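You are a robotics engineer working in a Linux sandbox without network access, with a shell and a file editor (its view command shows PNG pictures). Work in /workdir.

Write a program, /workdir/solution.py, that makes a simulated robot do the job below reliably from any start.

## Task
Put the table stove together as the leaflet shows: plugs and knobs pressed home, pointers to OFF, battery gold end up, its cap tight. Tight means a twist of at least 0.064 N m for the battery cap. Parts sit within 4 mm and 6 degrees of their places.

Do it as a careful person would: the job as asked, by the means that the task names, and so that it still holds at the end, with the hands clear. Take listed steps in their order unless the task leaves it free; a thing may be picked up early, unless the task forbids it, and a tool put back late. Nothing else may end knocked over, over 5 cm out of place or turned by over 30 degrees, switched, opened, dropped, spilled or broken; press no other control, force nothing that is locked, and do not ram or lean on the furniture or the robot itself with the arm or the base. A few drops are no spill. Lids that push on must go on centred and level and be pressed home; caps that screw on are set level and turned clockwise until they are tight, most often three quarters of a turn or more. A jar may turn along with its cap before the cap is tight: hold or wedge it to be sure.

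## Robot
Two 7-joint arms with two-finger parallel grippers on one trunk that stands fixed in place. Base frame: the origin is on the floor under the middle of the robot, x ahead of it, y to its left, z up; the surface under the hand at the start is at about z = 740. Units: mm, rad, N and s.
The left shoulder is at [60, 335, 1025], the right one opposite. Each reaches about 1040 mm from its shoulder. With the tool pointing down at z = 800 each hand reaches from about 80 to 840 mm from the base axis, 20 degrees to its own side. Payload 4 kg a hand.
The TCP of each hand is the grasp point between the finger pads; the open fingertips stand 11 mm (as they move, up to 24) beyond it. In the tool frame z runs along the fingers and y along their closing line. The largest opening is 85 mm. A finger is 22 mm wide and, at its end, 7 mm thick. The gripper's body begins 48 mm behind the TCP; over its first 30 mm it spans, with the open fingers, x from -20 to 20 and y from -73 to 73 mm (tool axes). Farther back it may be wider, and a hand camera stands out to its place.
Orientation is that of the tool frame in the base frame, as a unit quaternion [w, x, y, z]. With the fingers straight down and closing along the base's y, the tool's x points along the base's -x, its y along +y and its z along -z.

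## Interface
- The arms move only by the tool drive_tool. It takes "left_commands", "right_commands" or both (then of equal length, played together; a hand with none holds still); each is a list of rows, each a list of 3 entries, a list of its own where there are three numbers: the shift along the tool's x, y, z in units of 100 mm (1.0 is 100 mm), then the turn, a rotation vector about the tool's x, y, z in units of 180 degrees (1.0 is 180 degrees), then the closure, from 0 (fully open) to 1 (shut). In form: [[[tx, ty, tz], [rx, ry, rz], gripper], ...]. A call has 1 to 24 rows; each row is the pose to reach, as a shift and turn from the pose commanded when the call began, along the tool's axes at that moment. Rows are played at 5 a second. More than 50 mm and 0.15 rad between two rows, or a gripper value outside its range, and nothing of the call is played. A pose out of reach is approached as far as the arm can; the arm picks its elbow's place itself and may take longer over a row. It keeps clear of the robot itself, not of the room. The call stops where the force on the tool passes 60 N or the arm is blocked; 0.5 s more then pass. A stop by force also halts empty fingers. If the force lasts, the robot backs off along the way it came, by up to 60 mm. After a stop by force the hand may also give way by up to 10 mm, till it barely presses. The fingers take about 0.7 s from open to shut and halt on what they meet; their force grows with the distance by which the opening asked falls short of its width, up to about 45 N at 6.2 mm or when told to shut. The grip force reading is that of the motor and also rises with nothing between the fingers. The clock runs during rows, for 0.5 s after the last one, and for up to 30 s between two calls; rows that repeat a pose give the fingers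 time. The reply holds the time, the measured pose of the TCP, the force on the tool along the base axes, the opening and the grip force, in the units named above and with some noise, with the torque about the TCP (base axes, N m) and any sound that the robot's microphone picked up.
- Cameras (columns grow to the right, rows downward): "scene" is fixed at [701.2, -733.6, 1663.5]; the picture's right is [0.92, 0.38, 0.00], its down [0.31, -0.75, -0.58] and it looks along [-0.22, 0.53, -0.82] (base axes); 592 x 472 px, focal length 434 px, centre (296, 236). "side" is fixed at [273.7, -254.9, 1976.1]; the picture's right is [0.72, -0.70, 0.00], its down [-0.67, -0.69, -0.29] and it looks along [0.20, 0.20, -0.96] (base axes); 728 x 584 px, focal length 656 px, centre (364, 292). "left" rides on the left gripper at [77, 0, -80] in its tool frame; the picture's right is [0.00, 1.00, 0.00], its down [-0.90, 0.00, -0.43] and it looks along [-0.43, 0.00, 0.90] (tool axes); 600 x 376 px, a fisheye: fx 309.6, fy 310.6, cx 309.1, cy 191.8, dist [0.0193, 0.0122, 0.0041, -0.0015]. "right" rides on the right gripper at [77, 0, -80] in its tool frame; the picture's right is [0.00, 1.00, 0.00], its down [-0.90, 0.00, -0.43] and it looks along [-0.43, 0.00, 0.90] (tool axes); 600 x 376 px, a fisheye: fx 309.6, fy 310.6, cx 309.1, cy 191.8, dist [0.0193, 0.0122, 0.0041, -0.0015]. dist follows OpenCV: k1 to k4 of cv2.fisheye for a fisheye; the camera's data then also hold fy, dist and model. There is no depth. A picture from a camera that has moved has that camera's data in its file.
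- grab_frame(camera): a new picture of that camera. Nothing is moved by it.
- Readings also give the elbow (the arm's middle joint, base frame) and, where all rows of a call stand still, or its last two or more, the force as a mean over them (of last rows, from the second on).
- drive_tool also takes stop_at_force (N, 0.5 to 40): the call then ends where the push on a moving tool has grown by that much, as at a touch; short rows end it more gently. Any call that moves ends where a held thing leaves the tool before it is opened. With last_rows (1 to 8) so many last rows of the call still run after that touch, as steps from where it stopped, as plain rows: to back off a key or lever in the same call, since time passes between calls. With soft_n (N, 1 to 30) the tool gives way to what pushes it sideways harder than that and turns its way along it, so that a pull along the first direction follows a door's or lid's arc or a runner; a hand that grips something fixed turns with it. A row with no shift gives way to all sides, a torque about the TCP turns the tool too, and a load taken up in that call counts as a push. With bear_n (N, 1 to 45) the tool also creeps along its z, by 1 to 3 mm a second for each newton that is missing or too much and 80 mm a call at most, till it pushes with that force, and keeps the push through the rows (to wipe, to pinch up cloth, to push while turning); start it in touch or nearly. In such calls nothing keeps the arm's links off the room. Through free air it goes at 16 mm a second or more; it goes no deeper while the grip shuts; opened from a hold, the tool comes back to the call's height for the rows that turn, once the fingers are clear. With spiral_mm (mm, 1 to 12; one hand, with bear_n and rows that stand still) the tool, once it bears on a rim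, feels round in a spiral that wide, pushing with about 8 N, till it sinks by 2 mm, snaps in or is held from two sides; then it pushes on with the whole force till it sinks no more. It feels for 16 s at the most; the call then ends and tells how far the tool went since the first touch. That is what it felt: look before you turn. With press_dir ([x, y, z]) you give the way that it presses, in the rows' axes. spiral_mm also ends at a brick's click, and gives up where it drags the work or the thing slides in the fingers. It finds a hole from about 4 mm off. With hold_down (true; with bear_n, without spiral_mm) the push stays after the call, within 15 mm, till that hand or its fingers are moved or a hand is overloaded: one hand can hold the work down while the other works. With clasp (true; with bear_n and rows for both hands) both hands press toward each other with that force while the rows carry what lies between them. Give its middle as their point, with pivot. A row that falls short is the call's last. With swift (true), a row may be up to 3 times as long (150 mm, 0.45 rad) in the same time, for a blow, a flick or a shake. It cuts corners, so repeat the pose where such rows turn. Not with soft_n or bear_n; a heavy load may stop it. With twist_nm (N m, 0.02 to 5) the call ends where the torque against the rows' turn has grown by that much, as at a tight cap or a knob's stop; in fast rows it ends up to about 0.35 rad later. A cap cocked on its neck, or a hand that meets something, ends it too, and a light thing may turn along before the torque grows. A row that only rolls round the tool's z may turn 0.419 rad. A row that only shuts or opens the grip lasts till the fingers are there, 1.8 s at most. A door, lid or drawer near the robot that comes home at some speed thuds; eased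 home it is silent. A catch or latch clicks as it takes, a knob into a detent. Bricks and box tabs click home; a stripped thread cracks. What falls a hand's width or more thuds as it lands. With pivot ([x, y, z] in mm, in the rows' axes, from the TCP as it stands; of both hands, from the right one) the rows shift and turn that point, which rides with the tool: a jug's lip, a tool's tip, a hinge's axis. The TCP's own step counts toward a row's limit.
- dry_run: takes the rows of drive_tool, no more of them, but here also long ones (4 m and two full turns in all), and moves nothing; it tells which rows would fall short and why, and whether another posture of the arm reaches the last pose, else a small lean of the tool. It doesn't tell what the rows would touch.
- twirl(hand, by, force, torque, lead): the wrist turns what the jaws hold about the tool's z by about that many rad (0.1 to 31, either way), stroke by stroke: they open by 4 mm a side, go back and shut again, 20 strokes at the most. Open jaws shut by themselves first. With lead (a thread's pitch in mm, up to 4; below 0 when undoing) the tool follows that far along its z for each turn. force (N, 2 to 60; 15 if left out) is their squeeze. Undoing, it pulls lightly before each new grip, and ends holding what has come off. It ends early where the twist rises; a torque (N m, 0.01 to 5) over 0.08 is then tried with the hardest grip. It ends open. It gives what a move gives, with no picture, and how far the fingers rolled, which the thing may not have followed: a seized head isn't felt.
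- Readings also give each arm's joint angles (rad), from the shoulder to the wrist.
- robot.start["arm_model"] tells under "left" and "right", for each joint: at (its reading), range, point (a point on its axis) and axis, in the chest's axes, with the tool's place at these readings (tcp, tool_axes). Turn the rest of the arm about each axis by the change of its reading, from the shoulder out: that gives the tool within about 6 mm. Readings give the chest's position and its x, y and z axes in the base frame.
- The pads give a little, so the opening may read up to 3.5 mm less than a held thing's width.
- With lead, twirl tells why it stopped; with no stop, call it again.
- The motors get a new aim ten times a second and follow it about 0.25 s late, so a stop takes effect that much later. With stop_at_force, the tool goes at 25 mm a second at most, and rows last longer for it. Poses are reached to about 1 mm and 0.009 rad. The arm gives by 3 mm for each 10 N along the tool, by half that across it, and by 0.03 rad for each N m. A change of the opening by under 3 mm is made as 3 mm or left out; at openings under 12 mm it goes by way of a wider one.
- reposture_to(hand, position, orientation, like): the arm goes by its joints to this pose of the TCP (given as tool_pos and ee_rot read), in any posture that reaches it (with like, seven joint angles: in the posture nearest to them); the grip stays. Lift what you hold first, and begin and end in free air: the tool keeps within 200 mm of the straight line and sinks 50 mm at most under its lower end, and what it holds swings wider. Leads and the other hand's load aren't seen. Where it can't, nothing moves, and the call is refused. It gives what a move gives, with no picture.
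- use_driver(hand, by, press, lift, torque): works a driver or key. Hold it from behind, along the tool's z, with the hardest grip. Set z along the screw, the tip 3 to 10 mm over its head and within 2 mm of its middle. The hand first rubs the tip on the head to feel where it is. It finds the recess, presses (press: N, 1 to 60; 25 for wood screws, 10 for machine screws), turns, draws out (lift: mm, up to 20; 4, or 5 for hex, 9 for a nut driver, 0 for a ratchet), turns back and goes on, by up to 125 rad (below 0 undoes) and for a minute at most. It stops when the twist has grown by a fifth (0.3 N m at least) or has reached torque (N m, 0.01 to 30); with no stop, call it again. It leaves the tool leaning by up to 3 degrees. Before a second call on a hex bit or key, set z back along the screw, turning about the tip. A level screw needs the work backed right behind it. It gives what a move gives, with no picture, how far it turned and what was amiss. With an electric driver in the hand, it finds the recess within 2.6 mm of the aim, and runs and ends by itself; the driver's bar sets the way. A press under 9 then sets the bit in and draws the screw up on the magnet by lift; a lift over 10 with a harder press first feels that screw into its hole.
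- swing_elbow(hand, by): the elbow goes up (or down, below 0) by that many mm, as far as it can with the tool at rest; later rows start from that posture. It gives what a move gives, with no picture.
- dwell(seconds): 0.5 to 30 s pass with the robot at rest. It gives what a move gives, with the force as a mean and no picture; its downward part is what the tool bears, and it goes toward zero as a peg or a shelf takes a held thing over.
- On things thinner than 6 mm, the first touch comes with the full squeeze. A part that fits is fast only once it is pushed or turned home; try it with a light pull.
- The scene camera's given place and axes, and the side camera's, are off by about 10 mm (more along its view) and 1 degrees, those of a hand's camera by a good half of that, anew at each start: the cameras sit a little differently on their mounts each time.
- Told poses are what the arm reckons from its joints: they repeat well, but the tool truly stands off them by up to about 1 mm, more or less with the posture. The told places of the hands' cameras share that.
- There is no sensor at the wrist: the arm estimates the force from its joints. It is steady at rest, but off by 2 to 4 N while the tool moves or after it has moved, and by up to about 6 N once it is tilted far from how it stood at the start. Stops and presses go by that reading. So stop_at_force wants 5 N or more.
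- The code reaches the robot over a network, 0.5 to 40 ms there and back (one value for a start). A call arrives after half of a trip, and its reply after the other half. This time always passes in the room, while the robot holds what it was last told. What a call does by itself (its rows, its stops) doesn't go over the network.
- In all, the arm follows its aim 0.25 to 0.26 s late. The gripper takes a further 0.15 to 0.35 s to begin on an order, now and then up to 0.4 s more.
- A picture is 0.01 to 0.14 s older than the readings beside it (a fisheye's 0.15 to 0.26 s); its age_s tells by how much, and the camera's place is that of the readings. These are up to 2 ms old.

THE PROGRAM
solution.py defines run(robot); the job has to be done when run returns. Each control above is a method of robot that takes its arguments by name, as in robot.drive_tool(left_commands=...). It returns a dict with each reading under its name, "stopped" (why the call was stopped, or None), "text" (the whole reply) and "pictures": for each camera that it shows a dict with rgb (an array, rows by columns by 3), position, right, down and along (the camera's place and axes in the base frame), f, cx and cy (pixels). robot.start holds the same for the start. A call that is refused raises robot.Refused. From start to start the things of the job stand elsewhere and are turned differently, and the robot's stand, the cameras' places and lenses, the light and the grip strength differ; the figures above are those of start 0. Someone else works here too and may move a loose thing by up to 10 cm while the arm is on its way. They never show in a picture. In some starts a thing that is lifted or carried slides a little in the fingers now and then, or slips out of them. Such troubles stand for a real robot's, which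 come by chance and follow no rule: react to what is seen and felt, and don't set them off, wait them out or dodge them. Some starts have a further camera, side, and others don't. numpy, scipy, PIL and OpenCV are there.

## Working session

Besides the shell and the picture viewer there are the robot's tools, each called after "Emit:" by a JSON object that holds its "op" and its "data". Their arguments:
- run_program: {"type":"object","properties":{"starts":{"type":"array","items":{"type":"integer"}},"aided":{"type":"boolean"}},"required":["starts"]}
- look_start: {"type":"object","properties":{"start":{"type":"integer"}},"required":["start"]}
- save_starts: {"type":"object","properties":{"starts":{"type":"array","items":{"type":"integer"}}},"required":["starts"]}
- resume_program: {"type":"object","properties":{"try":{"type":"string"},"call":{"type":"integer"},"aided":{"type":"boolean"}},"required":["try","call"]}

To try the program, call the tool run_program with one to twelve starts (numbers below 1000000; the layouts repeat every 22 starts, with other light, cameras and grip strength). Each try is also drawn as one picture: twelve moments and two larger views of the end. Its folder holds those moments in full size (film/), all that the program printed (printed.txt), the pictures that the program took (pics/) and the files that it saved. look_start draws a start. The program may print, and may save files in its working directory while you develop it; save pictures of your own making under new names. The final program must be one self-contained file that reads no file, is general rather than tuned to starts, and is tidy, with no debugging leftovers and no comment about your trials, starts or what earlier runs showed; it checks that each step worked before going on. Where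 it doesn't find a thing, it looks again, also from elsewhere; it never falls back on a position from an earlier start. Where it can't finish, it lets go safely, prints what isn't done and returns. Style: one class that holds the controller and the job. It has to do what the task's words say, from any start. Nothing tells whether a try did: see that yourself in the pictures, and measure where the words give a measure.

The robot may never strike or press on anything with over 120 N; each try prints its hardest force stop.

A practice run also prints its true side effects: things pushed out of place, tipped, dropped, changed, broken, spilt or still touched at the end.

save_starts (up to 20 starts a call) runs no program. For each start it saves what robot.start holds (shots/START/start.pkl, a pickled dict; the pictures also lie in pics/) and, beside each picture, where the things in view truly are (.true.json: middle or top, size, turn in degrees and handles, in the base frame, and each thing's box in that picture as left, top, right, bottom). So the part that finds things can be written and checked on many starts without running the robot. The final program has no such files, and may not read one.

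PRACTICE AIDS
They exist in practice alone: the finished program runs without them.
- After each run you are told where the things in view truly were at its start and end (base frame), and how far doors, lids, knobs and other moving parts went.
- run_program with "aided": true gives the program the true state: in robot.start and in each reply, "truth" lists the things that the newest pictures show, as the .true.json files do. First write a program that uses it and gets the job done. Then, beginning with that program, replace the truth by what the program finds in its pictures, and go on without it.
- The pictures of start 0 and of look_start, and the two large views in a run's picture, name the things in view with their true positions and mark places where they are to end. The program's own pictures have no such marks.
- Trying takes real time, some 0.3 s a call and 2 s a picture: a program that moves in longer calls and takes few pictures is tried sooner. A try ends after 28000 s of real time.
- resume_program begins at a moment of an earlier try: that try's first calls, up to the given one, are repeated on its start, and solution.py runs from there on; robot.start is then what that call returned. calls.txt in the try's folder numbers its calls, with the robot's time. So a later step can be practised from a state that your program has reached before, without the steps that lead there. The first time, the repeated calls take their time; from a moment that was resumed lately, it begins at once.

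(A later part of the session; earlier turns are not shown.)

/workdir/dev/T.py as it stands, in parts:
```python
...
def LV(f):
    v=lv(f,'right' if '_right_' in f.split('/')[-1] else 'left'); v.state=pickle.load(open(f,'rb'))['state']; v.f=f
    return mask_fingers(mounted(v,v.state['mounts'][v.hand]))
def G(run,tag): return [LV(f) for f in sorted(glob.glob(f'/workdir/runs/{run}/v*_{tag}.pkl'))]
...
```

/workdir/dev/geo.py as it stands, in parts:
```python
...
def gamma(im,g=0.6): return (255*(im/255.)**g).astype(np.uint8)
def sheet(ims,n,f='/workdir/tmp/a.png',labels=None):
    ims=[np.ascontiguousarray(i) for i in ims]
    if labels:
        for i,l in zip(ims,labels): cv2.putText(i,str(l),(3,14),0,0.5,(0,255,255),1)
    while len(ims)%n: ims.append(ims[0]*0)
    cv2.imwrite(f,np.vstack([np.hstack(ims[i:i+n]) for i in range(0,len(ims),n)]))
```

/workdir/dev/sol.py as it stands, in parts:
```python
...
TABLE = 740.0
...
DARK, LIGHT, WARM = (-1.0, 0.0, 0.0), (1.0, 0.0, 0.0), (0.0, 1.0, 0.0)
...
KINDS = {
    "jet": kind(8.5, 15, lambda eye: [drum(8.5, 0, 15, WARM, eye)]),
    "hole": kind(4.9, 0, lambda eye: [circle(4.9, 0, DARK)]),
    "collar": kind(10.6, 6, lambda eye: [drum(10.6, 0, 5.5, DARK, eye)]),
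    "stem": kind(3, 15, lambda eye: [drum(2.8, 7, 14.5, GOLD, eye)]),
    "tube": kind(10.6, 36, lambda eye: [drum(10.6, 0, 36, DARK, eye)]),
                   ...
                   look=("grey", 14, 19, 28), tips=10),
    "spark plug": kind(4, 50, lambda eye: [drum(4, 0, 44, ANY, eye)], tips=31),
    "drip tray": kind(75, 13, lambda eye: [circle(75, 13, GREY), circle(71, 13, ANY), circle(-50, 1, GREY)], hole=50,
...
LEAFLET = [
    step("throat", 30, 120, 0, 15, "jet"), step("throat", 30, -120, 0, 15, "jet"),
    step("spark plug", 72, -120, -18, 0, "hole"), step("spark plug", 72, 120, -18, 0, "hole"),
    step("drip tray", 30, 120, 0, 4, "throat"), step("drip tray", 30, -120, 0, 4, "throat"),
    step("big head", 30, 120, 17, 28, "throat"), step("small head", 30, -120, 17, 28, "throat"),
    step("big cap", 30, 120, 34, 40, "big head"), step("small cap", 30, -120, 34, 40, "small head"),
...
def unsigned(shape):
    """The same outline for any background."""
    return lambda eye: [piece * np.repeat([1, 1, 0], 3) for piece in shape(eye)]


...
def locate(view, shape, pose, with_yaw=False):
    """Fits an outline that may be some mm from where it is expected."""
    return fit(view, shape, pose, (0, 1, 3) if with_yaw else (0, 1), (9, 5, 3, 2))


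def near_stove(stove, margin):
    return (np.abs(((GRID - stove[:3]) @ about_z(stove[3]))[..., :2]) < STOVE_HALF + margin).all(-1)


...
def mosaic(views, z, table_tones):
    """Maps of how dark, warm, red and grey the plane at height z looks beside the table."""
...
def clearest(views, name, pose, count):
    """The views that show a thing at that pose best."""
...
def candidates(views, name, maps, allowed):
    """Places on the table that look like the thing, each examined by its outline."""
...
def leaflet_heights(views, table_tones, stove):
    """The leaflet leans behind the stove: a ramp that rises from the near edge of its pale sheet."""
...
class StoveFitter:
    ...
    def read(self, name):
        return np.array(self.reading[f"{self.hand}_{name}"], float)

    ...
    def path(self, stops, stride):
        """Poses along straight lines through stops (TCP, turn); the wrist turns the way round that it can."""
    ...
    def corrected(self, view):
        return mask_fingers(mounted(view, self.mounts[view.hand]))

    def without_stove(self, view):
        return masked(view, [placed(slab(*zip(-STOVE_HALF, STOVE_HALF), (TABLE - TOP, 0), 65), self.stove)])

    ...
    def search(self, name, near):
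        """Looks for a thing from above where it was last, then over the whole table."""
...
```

View /workdir/tmp/a.png

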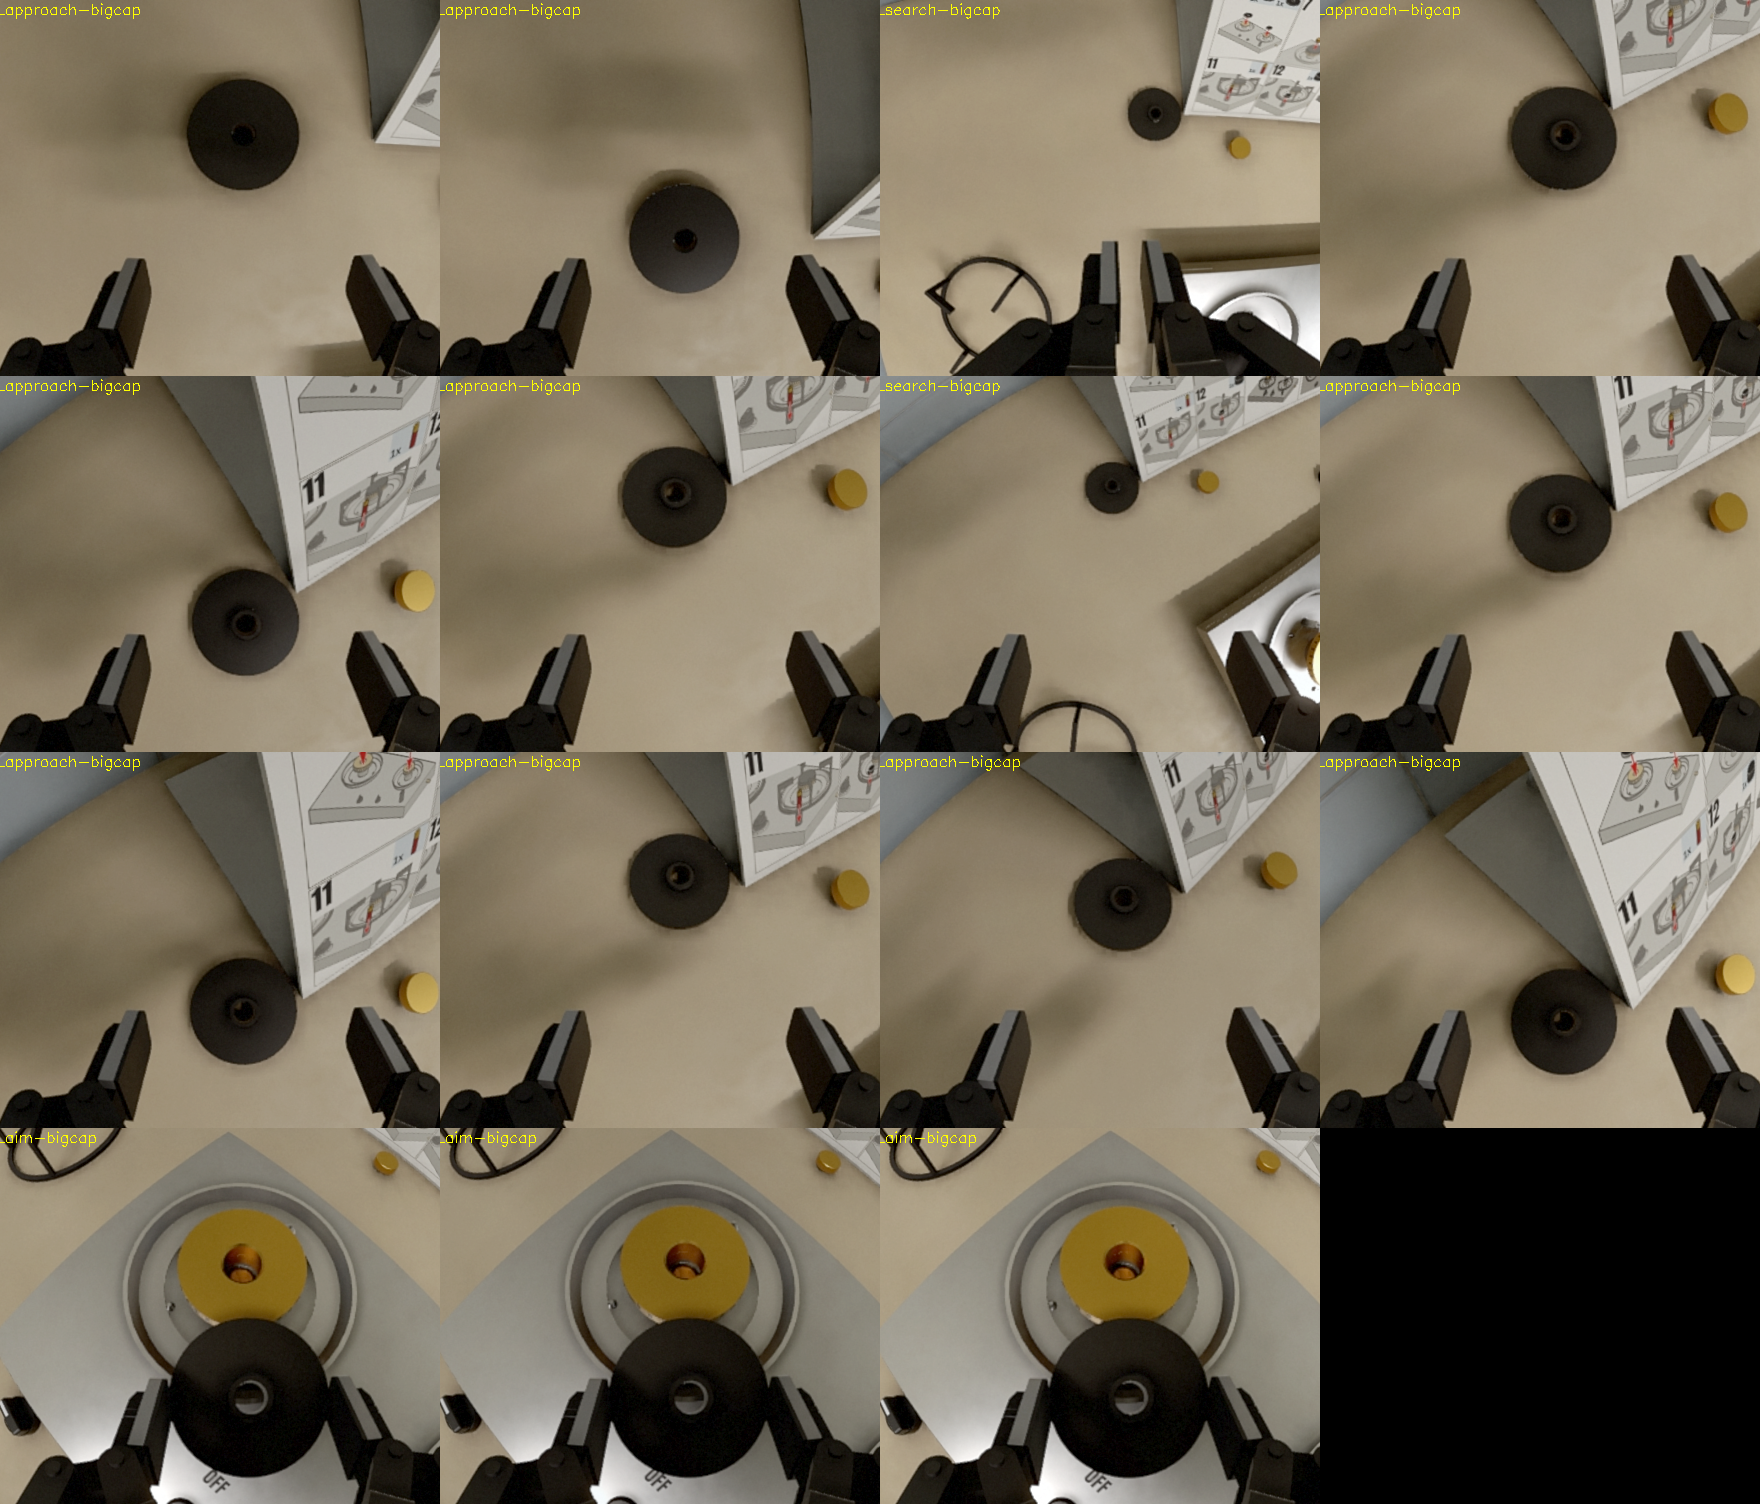

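```bash
cd /workdir; cat > dev/widths.py <<'E'
import re,sys,glob,collections
R=collections.defaultdict(list)
for f in sorted(sum([glob.glob(a+'/log.txt') for a in sys.argv[1:]],[])):
    L=open(f).read().split('\n'); lean=None
    for i,l in enumerate(L):
        m=re.search(r'< approach .*\{(left|right) \((\S+) ',l)
        if m: lean=m[2]
        m=re.search(r'> take (.*)',l)
        if m:
            ws=[];lost=''
            for k in L[i+1:]:
                if '< aim' in k or '!!' in k: break
                q=re.search(r' \. [lr] \d+  \[.*\] w (\S+)',k)
                if q: ws.append(q[1])
                if 'left the tool' in k: lost='*'
            u=[w for j,w in enumerate(ws) if j==0 or w!=ws[j-1]]
            R[m[1]].append('%s:%s%s%s'%(f.split('/')[1].replace('_start','s')[1:],'>'.join(u),lost,'@'+lean.rstrip('0') if lean!='0' else ''))
for k,v in R.items(): print(k,' '.join(v))
E
python dev/widths.py runs/017* runs/018* | sed 's/1[78]s//g' | grep -v '^throat\|^spark\|^knob\|^battery \|^pan'; grep -l 'left the tool' runs/01[78]*/log.txt
```

```text
drip tray 17:14.0>4.8 17:14.0>2.8 25:14.0>2.9 25:14.0>3.9 38:14.0>2.8 38:14.0>2.8 5:14.1>2.7 5:14.1 0:3.6 0:2.9 1:4.3 1:4.3 10:3.5 10:4.8 11:2.8 11:2.8 17:4.8 17:2.8 2:4.9 2:4.9 3:3.5 3:3.5>0.0* 3:0.0 3:4.9>2.8 4:2.7 4:3.0 5:2.7 5:2.7 6:2.8 6:3.2 8:4.3 8:4.1 9:4.8 9:3.6
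big head 17:84.8>69.2@0.2 25:84.0>68.9@0.1 38:84.4>69.7@0.1 0:69.9@0.1 1:68.9@0.1 10:70.0@0.3 11:68.8@0.2 17:69.2@0.2 2:69.9@0.1 3:68.2@0.1 4:69.9 5:69.6 6:69.2@0.2 8:68.9@0.1 9:69.3
small head 17:68.5>54.0@0.4 25:67.6>53.3@0.3 38:68.1>54.1>53.6@0.1 0:54.0@0.1 1:53.7@0.3 10:54.0 11:53.9@0.1 17:54.0@0.4 2:53.6@0.3 3:53.2@0.3 4:52.8@0.1 5:54.0 6:54.0@0.2 8:54.0 9:53.5@0.1
big cap 17:82.0>66.8@0.1 25:82.4>68.1@0.4 38:82.8>68.1 0:68.0 1:67.5@0.3 10:68.0@0.1 11:67.3@0.1 17:66.8@0.1 2:67.6@0.2 3:67.9>0.0*@0.4 3:0.0@0.5 3:0.0@0.6 3:66.8@0.7 4:68.0 5:68.1 6:67.7@0.1 9:67.2@0.1
small cap 17:66.8>51.7@0.1 25:66.0>51.5 38:66.5>51.5 0:51.7@0.1 1:51.6@0.1 10:51.5 11:52.1 17:51.7@0.1 2:51.9@0.1 4:52.1@0.1 5:51.9 6:52.0@0.3 9:52.1
simmer cap 17:42.4>27.6@0.3 25:42.4>28.1@0.3 38:42.1>28.1@0.3 0:27.9 1:28.1@0.1 10:28.0 11:27.9@0.3 17:27.6@0.3 2:28.1@0.1 4:27.7@0.3 5:27.6@0.1 6:28.1@0.3 9:27.5
chrome ring 25:60.1>46.0 25:60.8>45.5 38:60.5>46.0 38:60.5>46.0 1:44.3 1:45.9 10:45.5@0.1 10:45.5 11:45.6 11:44.3 17:44.4 17:45.6 2:45.5 2:46.1 4:45.2 4:0.0@0.2 4:0.0*@0.2 4:0.0*@-0.2 4:46.0@-0.1 5:45.6 5:45.9 6:45.2 6:44.4 9:46.0 9:0.0*@-0.2 9:0.0*@-0.2 9:@-0.2 9:46.0
runs/018_start3/log.txt
runs/018_start4/log.txt
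runs/018_start9/log.txt
```

```bash
cd /workdir; awk '$1>=320' runs/018_start8/log.txt | cut -c1-330 | grep -v ' > ' | head -14; echo ...; awk '$1>=666' runs/018_start5/log.txt | cut -c1-330 | grep -v ' > ' | head -6; grep found runs/018_start5/log.txt | head -1 | grep -o "('battery cap[^)]*)"; echo ...; grep found runs/018_start1/log.txt | cut -c1-1200
```

```text
 320.3     . r 8  [531.6, -42.5, 911.3] F [0.6, 1.9, 0.3] w 62.9 q7 0.162  
 320.3   pic 44 right inspect-smallhead
 320.3   fit inspect-smallhead [570.43 -20.37 819.    -0.  ] d [0.17 0.09 0.   0.  ] score 0.77
 324.5     . r 18  [330.0, -579.6, 1069.7] F [0.1, 0.4, -0.2] w 62.9 q7 2.421  
 329.2     . l 21  [666.2, 418.8, 835.7] F [-0.8, 0.8, 0.1] w 82.1 q7 -0.175  
 329.2   pic 45 left approach-bigcap
 329.2   fit approach-bigcap [704.65 429.71 740.     0.  ] d [-0.91  0.11  0.    0.  ] score 0.78
 331.2     . l 7  [704.3, 429.7, 835.5] F [-1.3, -0.4, 1.7] w 82.1 q7 -0.152  
 331.2   pic 46 left approach-bigcap
 331.2   fit approach-bigcap [708.21 431.35 740.     0.  ] d [3.56 1.64 0.   0.  ] score 0.30
 334.1     . l 11  [749.3, 441.8, 948.1] F [-1.5, 0.6, -1.5] w 82.1 q7 -0.105  left hand out of reach, approached as far as the arm can: row 6 (row 6: joint 4 at its end (1 is at the shoulder); short by 36.0 mm and 0.0 rad)
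 334.1 !! search big cap RuntimeError("a pose was out of the left hand's reach")
 338.7     . l 18  [330.5, 581.1, 1070.0] F [-1.6, 0.8, -0.1] w 82.1 q7 2.208  
 338.7 mounts {'left': array([-0.66, -6.54, -2.19, -0.36,  0.6 , -0.17]), 'right': array([-0.75, -2.56, -8.45,  0.6 , -0.34,  0.33])}
...
 666.3     . l 7  [365.3, -159.5, 911.1] F [1.6, 1.4, 0.7] w 23.1 q7 -1.731  
 666.3   pic 91 left inspect-battery
 666.3   fit inspect-battery [ 385.96 -138.78  784.      0.  ] d [ 0.35 -0.39  0.    0.  ] score 0.53
 672.0     . l 22  [328.7, 580.6, 1068.3] F [0.3, 0.3, 1.1] w 23.1 q7 2.244  
 676.7     . r 23  [703.2, -86.1, 904.7] F [-0.8, 0.7, 1.0] w 44.1 q7 -0.637  right hand out of reach, approached as far as the arm can: row 17 (row 17: joint 1 at its end (1 is at the shoulder); short by 7.0 mm and 0.017 rad)
 676.7 !! approach battery cap RuntimeError("a pose was out of the right hand's reach")
('battery cap', [762.3, -64.6, 740.0, 0.0], 0.92)
...
  52.6   found 17 of 18 [('block', [329.9, 107.7, 740.0, -0.0], 0.95), ('drip tray', [376.9, 559.0, 740.0, 0.0], 0.92), ('pan rest', [739.8, -430.4, 740.0, 0.5], 0.87), ('small cap', [734.7, -223.8, 740.0, 0.0], 0.97), ('small head', [809.8, -169.4, 740.0, 0.0], 0.94), ('big cap', [773.5, 13.9, 740.0, 0.0], 0.92), ('simmer cap', [743.7, 92.4, 740.0, 0.0], 0.96), ('chrome ring', [496.4, 399.7, 740.0, 0.0], 0.92), ('drip tray', [469.8, -362.4, 740.0, 0.0], 0.79), ('knob', [307.4, -215.8, 740.0, 6.2], 0.91), ('pan rest', [672.3, 469.4, 740.0, 0.2], 0.77), ('big head', [746.4, 185.7, 740.0, 0.0], 0.81), ('battery', [389.4, 202.3, 740.0, 0.0], 0.87), ('knob', [338.2, 233.5, 740.0, 5.1], 0.81), ('throat', [787.7, -91.2, 740.0, 0.0], 0.76), ('chrome ring', [365.4, -117.8, 740.0, 0.0], 0.7), ('throat', [777.4, 310.0, 740.0, 0.0], 0.64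)]
 689.4   found 1 of 2 [('block', [330.4, 107.7, 740.0, -0.0], 0.94)]
 738.8   found 1 of 2 [('block', [330.3, 107.9, 740.0, -0.0], 0.96)]
 738.8 !! search battery cap RuntimeError('no battery cap was found')
```

```bash
cd /workdir/dev; cat > t9.py <<'E'
from T import *
V=G('018_start1','search-batterycap')[:12]
ims=[]
for v in V:
    im=gamma(v.rgb[...,::-1].copy(),.7); ims.append(cv2.resize(im,None,fx=.75,fy=.75,interpolation=cv2.INTER_AREA))
sheet(ims,4)
E
python t9.py
```

```text
(no output)
```

View /workdir/tmp/a.png

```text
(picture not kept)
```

```bash
cd /workdir/dev; cat >> T.py <<'E'
def fitter(v):
    me=StoveFitter.__new__(StoveFitter); s=v.state
    me.mounts,me.stove,me.things,me.table_tones,me.levers=s['mounts'],s['stove'],s['things'],s['tones'],s['levers']; me.hand=v.hand; me.held=None; me.ground=s.get('ground'); return me
E
cat > t9.py <<'E'
from T import *
V=G('018_start1','search-batterycap')[:12]
me=fitter(V[0]); print(me.stove)
S=[me.without_stove(me.corrected(v)) for v in G('018_start1','survey-')]
gr=leaflet_heights(S,me.table_tones,me.stove)
W=[me.without_stove(v) for v in V]
allowed=~near_stove(me.stove,5)&(gr==TABLE)
ims=[]
for vs in S,W:
    m=mosaic(vs,TABLE+9,me.table_tones)
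    for c in candidates(vs,'battery cap',m,allowed): print(c.pose,round(c.score,2),[v.name[:10] for v in clearest(vs,'battery cap',c.pose,3)])
    ims.append(cv2.cvtColor((m['dark']*200+allowed*55).astype(np.uint8)[::-1,::-1],cv2.COLOR_GRAY2BGR))
sheet(ims,2)
E
python t9.py
```

```text
[545.02  30.44 802.    -0.01]
[791.22 -89.88 740.     0.  ] 0.6 ['v009_right', 'v003_left_', 'v010_right']
[779.28 306.05 740.     0.  ] 0.49 ['v002_left_', 'v003_left_']
[ 178.59 -444.05  740.      0.  ] 0.44 ['v007_right']
[ 308.92 -213.27  740.      0.  ] 0.51 ['v012_right', 'v011_right', 'v010_right']
[ 319.63 -662.26  740.      0.  ] 0.44 ['v007_right']
[338.67 230.67 740.     0.  ] 0.51 ['v006_left_', 'v005_left_', 'v004_left_']
[ 251.56 -270.99  740.      0.  ] 0.05 ['v007_right', 'v012_right', 'v010_right']
[ 180.53 -443.67  740.      0.  ] 0.35 ['v085_right']
[ 319.73 -662.27  740.      0.  ] 0.41 ['v085_right']
[ 251.97 -271.9   740.      0.  ] 0.05 ['v085_right', 'v090_right', 'v088_right']
[255.65 -94.91 740.     0.  ] 0.32 ['v090_right']
[ 304.76 -706.45  740.      0.  ] 0.49 ['v085_right']
[ 313.39 -679.19  740.      0.  ] 0.33 ['v085_right']
[ 300.04 -724.02  740.      0.  ] 0.48 ['v085_right']
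```

View /workdir/tmp/a.png

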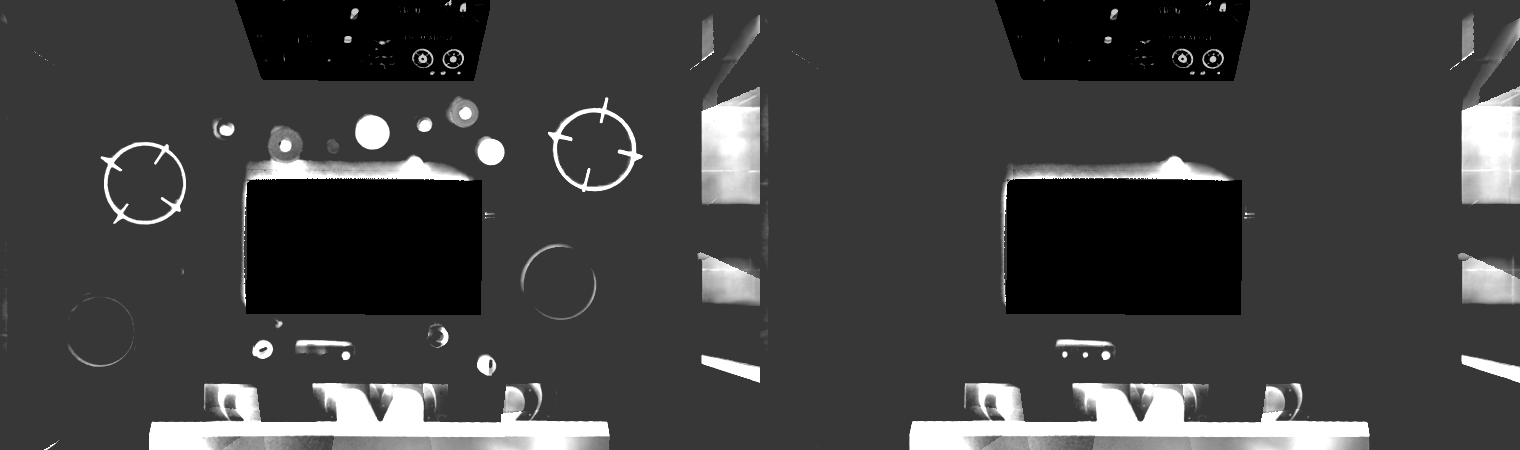

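```bash
cd /workdir/dev; cat > bench.py <<'E'
from T import *
import re,collections
NAME={k.replace(' ',''):k for k in KINDS}
def fits(run):
    L=open(f'/workdir/runs/{run}/log.txt').read().split('\n'); pic=None; prev=None
    for l in L:
        m=re.search(r'pic (\d+) (\w+) (\S+)',l)
        if m: pic='/workdir/runs/%s/v%03d_%s_%s.pkl'%(run,int(m[1]),m[2],m[3])
        m=re.search(r'fit (approach|aim|inspect)-(\w+) \[(.*?)\] d \[(.*?)\] score (\S+)',l)
        if m:
            p,d=[np.array(x.split(),float) for x in (m[3],m[4])]; n=NAME[m[2]]; tag=m[1]
            shape={'approach':'block' if n=='spark plug' else n,'inspect':n,'aim':None}[tag]
            if tag=='aim': shape=min([s.onto for s in LEAFLET if s.name==n],key=lambda o:0) if n!='pan rest' else 'cap?'
            yield tag,shape,pic,p-d,p,float(m[5])
RUNS=[r.split('/')[-1] for r in sorted(glob.glob('/workdir/runs/01[8-9]_*')+glob.glob('/workdir/runs/0[2-9]?_*')) if os.path.exists(r+'/log.txt')]
def cases(names,tags=('approach','aim','inspect'),runs=None):
    for run in runs or RUNS:
        for tag,n,pic,p0,p,sc in fits(run):
            if tag not in tags or not(n in names or (n=='cap?' and 'big cap' in names)): continue
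            v=LV(pic)
            if n=='cap?': n='big cap' if p[1]>v.state['stove'][1] else 'small cap'
            yield Record(run=run,tag=tag,n=n,v=v,p0=p0,p=p,sc=sc)
def retone(shape,old,new):
    def f(eye):
        o=np.vstack(shape(eye)); o[(o[:,6:]==old).all(1),6:]=new; return [o]
    return f
def report(C,variants):
    for key in sorted({(c.n,c.tag) for c in C}):
        cs=[c for c in C if (c.n,c.tag)==key and c.sc>0.1]; print(key,len(cs))
        for vn,f in variants.items():
            r=[locate(c.v,f(c),c.p0,KINDS[c.n].period) for c in cs]
            s=np.sort([x[1] for x in r]); d=np.sort([np.linalg.norm((x[0]-c.p0)[:2]) for x,c in zip(r,cs)])
            print('   %-8s score low'%vn,s[:5],'med %.2f'%np.median(s),' d med %.1f'%np.median(d),'high',d[-5:].round(1))
E
cat > t9.py <<'E'
from bench import *
C=[c for c in cases(('big cap','small cap','battery cap','knob','pan rest')) if not(c.run=='018_start3' and c.n=='big cap')]
report(C,{'dark':lambda c:KINDS[c.n].outline,**{'k%s'%k:(lambda c,k=k:retone(KINDS[c.n].outline,DARK,k)) for k in ((-1,-1,0),(-.8,-2,0))},'any':lambda c:unsigned(KINDS[c.n].outline)})
E
python t9.py
```

```text
Traceback (most recent call last):
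  File "/workdir/dev/t9.py", line 3, in <module>
    report(C,{'dark':lambda c:KINDS[c.n].outline,**{'k%s'%k:(lambda c,k=k:retone(KINDS[c.n].outline,DARK,k)) for k in ((-1,-1,0),(-.8,-2,0))},'any':lambda c:unsigned(KINDS[c.n].outline)})
                                                    ~~~~~^~
TypeError: not all arguments converted during string formatting
```

```bash
cd /workdir/dev; sed -i "s/'k%s'%k:/'k%s'%k[1]:/" t9.py; python t9.py
```

```text
('battery cap', 'approach') 14
   dark     score low [0.74 0.77 0.8  0.83 0.89] med 0.92  d med 0.6 high [1.  1.  1.1 1.3 1.8]
   k-1      score low [0.66 0.74 0.81 0.85 0.88] med 0.90  d med 0.6 high [1.  1.  1.1 1.3 1.8]
   k-2      score low [0.6  0.62 0.62 0.64 0.65] med 0.67  d med 0.7 high [1.  1.1 1.2 1.3 1.9]
   any      score low [0.78 0.83 0.88 0.88 0.89] med 0.93  d med 0.5 high [1.  1.  1.1 1.3 1.8]
('battery cap', 'inspect') 7
   dark     score low [0.68 0.72 0.74 0.76 0.76] med 0.76  d med 0.4 high [0.3 0.4 0.5 0.6 0.6]
   k-1      score low [0.67 0.7  0.72 0.76 0.78] med 0.76  d med 0.4 high [0.3 0.4 0.5 0.6 0.6]
   k-2      score low [0.66 0.68 0.68 0.73 0.73] med 0.73  d med 0.4 high [0.3 0.4 0.5 0.6 0.6]
   any      score low [0.72 0.74 0.76 0.79 0.81] med 0.79  d med 0.4 high [0.3 0.4 0.5 0.6 0.6]
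('big cap', 'aim') 19
   dark     score low [0.61 0.69 0.76 0.77 0.77] med 0.81  d med 0.9 high [1.5 1.5 2.4 2.5 3.2]
   k-1      score low [0.6  0.67 0.76 0.76 0.76] med 0.79  d med 1.1 high [1.5 1.5 2.3 2.6 3.3]
   k-2      score low [0.63 0.69 0.69 0.69 0.69] med 0.75  d med 1.2 high [1.5 1.8 2.4 2.7 3.4]
   any      score low [0.61 0.69 0.72 0.74 0.76] med 0.81  d med 1.0 high [1.5 1.6 2.4 2.5 3.2]
('big cap', 'approach') 27
   dark     score low [0.17 0.28 0.29 0.29 0.31] med 0.72  d med 0.9 high [3.  3.  3.4 4.  4.6]
   k-1      score low [0.13 0.31 0.52 0.52 0.54] med 0.71  d med 0.7 high [1.  1.3 1.4 2.4 3.5]
   k-2      score low [0.17 0.54 0.6  0.6  0.63] med 0.73  d med 0.6 high [1.1 1.2 1.3 1.4 2.4]
   any      score low [0.29 0.65 0.68 0.72 0.72] med 0.79  d med 0.6 high [1.  1.  1.2 1.3 1.7]
('big cap', 'inspect') 10
   dark     score low [0.76 0.77 0.79 0.8  0.82] med 0.82  d med 0.4 high [0.4 0.5 0.5 0.5 0.5]
   k-1      score low [0.7  0.72 0.76 0.78 0.8 ] med 0.81  d med 0.3 high [0.3 0.4 0.5 0.5 0.5]
   k-2      score low [0.64 0.65 0.71 0.72 0.74] med 0.74  d med 0.4 high [0.4 0.5 0.5 0.5 0.7]
   any      score low [0.71 0.76 0.77 0.79 0.8 ] med 0.82  d med 0.4 high [0.5 0.5 0.5 0.5 0.6]
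('knob', 'approach') 36
   dark     score low [0.75 0.76 0.76 0.78 0.81] med 0.86  d med 0.4 high [0.9 0.9 1.  1.1 1.3]
   k-1      score low [0.74 0.75 0.77 0.79 0.79] med 0.85  d med 0.4 high [0.9 0.9 1.  1.1 1.2]
   k-2      score low [0.68 0.69 0.7  0.71 0.72] med 0.77  d med 0.4 high [1.  1.  1.  1.1 1.2]
   any      score low [0.76 0.76 0.81 0.83 0.83] med 0.87  d med 0.4 high [1.  1.  1.  1.1 1.3]
('knob', 'inspect') 18
   dark     score low [0.61 0.61 0.61 0.63 0.64] med 0.68  d med 0.6 high [0.9 1.  1.1 1.1 1.2]
   k-1      score low [0.61 0.62 0.63 0.63 0.65] med 0.68  d med 0.6 high [0.9 1.1 1.1 1.1 1.2]
   k-2      score low [0.6  0.62 0.62 0.63 0.64] med 0.67  d med 0.6 high [1.  1.  1.2 1.2 1.2]
   any      score low [0.68 0.68 0.7  0.7  0.7 ] med 0.73  d med 0.5 high [0.7 0.7 1.  1.3 1.3]
('pan rest', 'approach') 36
   dark     score low [0.73 0.74 0.75 0.75 0.76] med 0.78  d med 0.4 high [1.  1.  1.2 1.2 2. ]
   k-1      score low [0.72 0.74 0.74 0.75 0.75] med 0.78  d med 0.4 high [1.  1.  1.2 1.2 1.9]
   k-2      score low [0.71 0.72 0.72 0.72 0.73] med 0.76  d med 0.4 high [1.  1.  1.2 1.2 2. ]
   any      score low [0.76 0.78 0.79 0.79 0.79] med 0.82  d med 0.4 high [1.  1.  1.2 1.2 2. ]
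('pan rest', 'inspect') 18
   dark     score low [0.45 0.45 0.46 0.48 0.48] med 0.51  d med 1.0 high [1.4 1.7 1.9 1.9 2.2]
   k-1      score low [0.45 0.45 0.46 0.48 0.48] med 0.51  d med 1.0 high [1.4 1.7 1.9 1.9 2.2]
   k-2      score low [0.45 0.46 0.46 0.48 0.48] med 0.50  d med 1.0 high [1.4 1.7 1.8 1.9 2.1]
   any      score low [0.56 0.57 0.6  0.6  0.6 ] med 0.62  d med 1.0 high [1.4 1.5 1.9 2.  2.2]
('small cap', 'aim') 9
   dark     score low [0.84 0.87 0.9  0.9  0.9 ] med 0.90  d med 1.4 high [1.4 1.4 2.1 3.4 3.6]
   k-1      score low [0.82 0.82 0.84 0.87 0.87] med 0.87  d med 1.3 high [1.3 1.3 2.2 3.4 3.7]
   k-2      score low [0.65 0.7  0.75 0.78 0.78] med 0.78  d med 1.3 high [1.3 1.4 2.4 3.3 3.9]
   any      score low [0.73 0.79 0.88 0.89 0.89] med 0.89  d med 1.4 high [1.4 1.5 2.1 3.4 3.4]
('small cap', 'approach') 20
   dark     score low [0.58 0.66 0.68 0.74 0.76] med 0.80  d med 0.3 high [0.4 0.5 0.6 0.8 1.1]
   k-1      score low [0.61 0.73 0.73 0.74 0.76] med 0.85  d med 0.3 high [0.5 0.5 0.6 0.8 1.1]
   k-2      score low [0.61 0.62 0.65 0.66 0.66] med 0.74  d med 0.3 high [0.4 0.5 0.6 0.7 1.2]
   any      score low [0.74 0.75 0.78 0.79 0.8 ] med 0.86  d med 0.3 high [0.4 0.5 0.5 0.6 1.1]
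('small cap', 'inspect') 10
   dark     score low [0.8  0.82 0.82 0.85 0.86] med 0.87  d med 0.5 high [0.7 0.7 0.8 1.1 1.2]
   k-1      score low [0.75 0.77 0.82 0.83 0.85] med 0.86  d med 0.5 high [0.5 0.7 0.8 1.  1.2]
   k-2      score low [0.67 0.68 0.74 0.75 0.79] med 0.80  d med 0.5 high [0.6 0.6 0.7 0.8 1.1]
   any      score low [0.81 0.81 0.82 0.83 0.84] med 0.85  d med 0.6 high [0.8 0.8 0.8 1.1 1.2]
```

```bash
cd /workdir/dev; cat > t9.py <<'E'
from bench import *
C=[c for c in cases(('jet','hole','collar','stem','tube','throat','drip tray','big head','small head','simmer cap','battery','block','chrome ring','spark plug'))]
report(C,{'signed':lambda c:KINDS[c.n].outline,'any':lambda c:unsigned(KINDS[c.n].outline)})
E
python t9.py | sed 's/score low//; s/  */ /g' | paste - - - | cut -c1-230
```

```text
('battery', 'approach') 18	 signed [0.66 0.68 0.69 0.84 0.85] med 0.90 d med 0.3 high [0.6 0.7 0.9 1.5 1.5]	 any [0.36 0.72 0.81 0.86 0.89] med 0.91 d med 0.3 high [0.7 0.9 1.5 1.5 2.8]
('battery', 'inspect') 9	 signed [0.13 0.14 0.15 0.27 0.3 ] med 0.30 d med 1.3 high [1.3 1.6 3.4 4.3 5.1]	 any [0.35 0.37 0.4 0.47 0.51] med 0.51 d med 4.2 high [4.2 4.2 4.2 4.4 4.4]
('big head', 'aim') 13	 signed [0.58 0.59 0.6 0.6 0.6 ] med 0.63 d med 0.9 high [1.3 1.5 1.5 1.7 1.9]	 any [0.61 0.61 0.65 0.67 0.68] med 0.69 d med 0.9 high [1.3 1.4 1.5 1.6 1.9]
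('big head', 'approach') 24	 signed [0.43 0.47 0.52 0.52 0.52] med 0.64 d med 0.5 high [1.1 1.3 1.5 1.8 1.8]	 any [0.68 0.72 0.73 0.75 0.75] med 0.82 d med 0.6 high [1. 1.1 1.1 1.1 1.1]
('big head', 'inspect') 12	 signed [0.64 0.68 0.71 0.74 0.75] med 0.76 d med 0.6 high [0.7 0.8 0.9 1.1 1.1]	 any [0.66 0.67 0.74 0.76 0.77] med 0.78 d med 0.5 high [0.7 0.8 0.9 1. 1.1]
('block', 'approach') 48	 signed [0.86 0.87 0.87 0.87 0.88] med 0.93 d med 0.4 high [1.2 1.2 1.4 1.4 1.4]	 any [0.84 0.86 0.86 0.86 0.87] med 0.93 d med 0.4 high [1.2 1.2 1.4 1.4 1.4]
('chrome ring', 'approach') 51	 signed [0.26 0.29 0.29 0.55 0.61] med 0.89 d med 0.5 high [2.8 2.8 3.6 5.4 5.5]	 any [0.26 0.29 0.29 0.55 0.61] med 0.89 d med 0.5 high [2.8 2.8 3.6 5.4 5.5]
('chrome ring', 'inspect') 18	 signed [0.48 0.49 0.51 0.53 0.54] med 0.59 d med 0.9 high [1.4 1.5 1.5 1.5 2. ]	 any [0.48 0.49 0.51 0.53 0.54] med 0.59 d med 0.9 high [1.4 1.5 1.5 1.5 2. ]
('collar', 'aim') 18	 signed [0.92 0.92 0.94 0.95 0.95] med 0.97 d med 1.0 high [1.6 1.9 2.2 2.2 2.3]	 any [0.92 0.93 0.94 0.95 0.95] med 0.97 d med 1.0 high [1.6 1.9 2.2 2.2 2.3]
('drip tray', 'approach') 52	 signed [0.67 0.67 0.68 0.69 0.69] med 0.79 d med 0.4 high [1.1 1.2 1.4 1.6 1.7]	 any [0.71 0.71 0.71 0.72 0.73] med 0.78 d med 0.4 high [1.1 1.2 1.5 1.6 1.7]
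('drip tray', 'inspect') 24	 signed [0.16 0.16 0.16 0.18 0.18] med 0.31 d med 1.7 high [2.1 2.1 2.3 2.7 4. ]	 any [0.38 0.39 0.43 0.43 0.44] med 0.48 d med 1.5 high [1.7 1.8 2. 2.1 2.2]
('hole', 'aim') 24	 signed [0.66 0.68 0.69 0.7 0.7 ] med 0.77 d med 0.7 high [1.1 1.2 1.2 1.5 1.5]	 any [0.65 0.69 0.69 0.7 0.71] med 0.77 d med 0.7 high [1.1 1.2 1.2 1.5 1.5]
('jet', 'aim') 24	 signed [0.63 0.67 0.69 0.69 0.7 ] med 0.83 d med 0.6 high [0.9 0.9 1. 1.1 1.3]	 any [0.64 0.66 0.68 0.69 0.69] med 0.82 d med 0.6 high [0.9 0.9 1. 1. 1.3]
('simmer cap', 'approach') 20	 signed [0.52 0.59 0.61 0.69 0.72] med 0.87 d med 0.5 high [0.6 0.6 1. 1.1 1.6]	 any [0.48 0.76 0.82 0.85 0.86] med 0.89 d med 0.4 high [0.7 0.7 0.9 1.4 3.6]
('simmer cap', 'inspect') 11	 signed [0.54 0.59 0.64 0.7 0.72] med 0.74 d med 1.0 high [1.4 1.6 2. 3.1 3.9]	 any [0.77 0.77 0.79 0.84 0.85] med 0.85 d med 0.8 high [0.9 1.2 1.5 3.6 4. ]
('small head', 'aim') 10	 signed [0.58 0.63 0.71 0.71 0.76] med 0.78 d med 1.1 high [1.2 1.6 2. 2.4 2.5]	 any [0.69 0.72 0.77 0.78 0.83] med 0.83 d med 1.1 high [1.1 1.6 2. 2.4 2.6]
('small head', 'approach') 24	 signed [0.46 0.48 0.49 0.52 0.52] med 0.78 d med 0.4 high [0.8 0.9 0.9 0.9 1. ]	 any [0.72 0.74 0.75 0.76 0.78] med 0.82 d med 0.4 high [0.7 0.7 0.9 0.9 1.2]
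('small head', 'inspect') 12	 signed [0.7 0.74 0.74 0.77 0.8 ] med 0.82 d med 0.7 high [0.8 1. 1. 1.3 1.4]	 any [0.73 0.76 0.8 0.8 0.81] med 0.81 d med 0.7 high [0.8 1. 1. 1.2 1.4]
('spark plug', 'inspect') 24	 signed [0.58 0.61 0.63 0.64 0.64] med 0.68 d med 0.3 high [0.5 0.5 0.6 0.7 0.8]	 any [0.58 0.61 0.63 0.64 0.64] med 0.68 d med 0.3 high [0.5 0.5 0.6 0.7 0.8]
('stem', 'aim') 18	 signed [0.76 0.79 0.8 0.83 0.84] med 0.89 d med 0.7 high [1.1 1.3 1.7 1.8 1.9]	 any [0.67 0.73 0.73 0.75 0.76] med 0.84 d med 0.8 high [1.5 1.6 1.7 1.8 3.6]
('throat', 'aim') 49	 signed [0.29 0.3 0.44 0.45 0.46] med 0.64 d med 0.7 high [1.4 1.5 1.7 1.7 1.9]	 any [0.36 0.37 0.51 0.58 0.58] med 0.72 d med 0.7 high [1.3 1.3 1.7 1.7 1.9]
('throat', 'approach') 52	 signed [0.62 0.62 0.68 0.68 0.7 ] med 0.87 d med 0.4 high [0.8 0.8 0.9 1. 1.2]	 any [0.75 0.76 0.76 0.77 0.78] med 0.89 d med 0.4 high [0.8 0.8 0.8 1.1 1.2]
('throat', 'inspect') 24	 signed [0.52 0.52 0.53 0.55 0.56] med 0.66 d med 0.4 high [0.7 0.7 0.8 0.9 0.9]	 any [0.57 0.61 0.63 0.65 0.66] med 0.72 d med 0.5 high [0.7 0.7 0.8 0.8 1. ]
('tube', 'aim') 16	 signed [0.69 0.78 0.79 0.79 0.81] med 0.82 d med 0.4 high [0.9 1. 1. 1. 1.1]	 any [0.75 0.79 0.8 0.81 0.81] med 0.84 d med 0.5 high [0.9 1. 1. 1. 1.1]
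```

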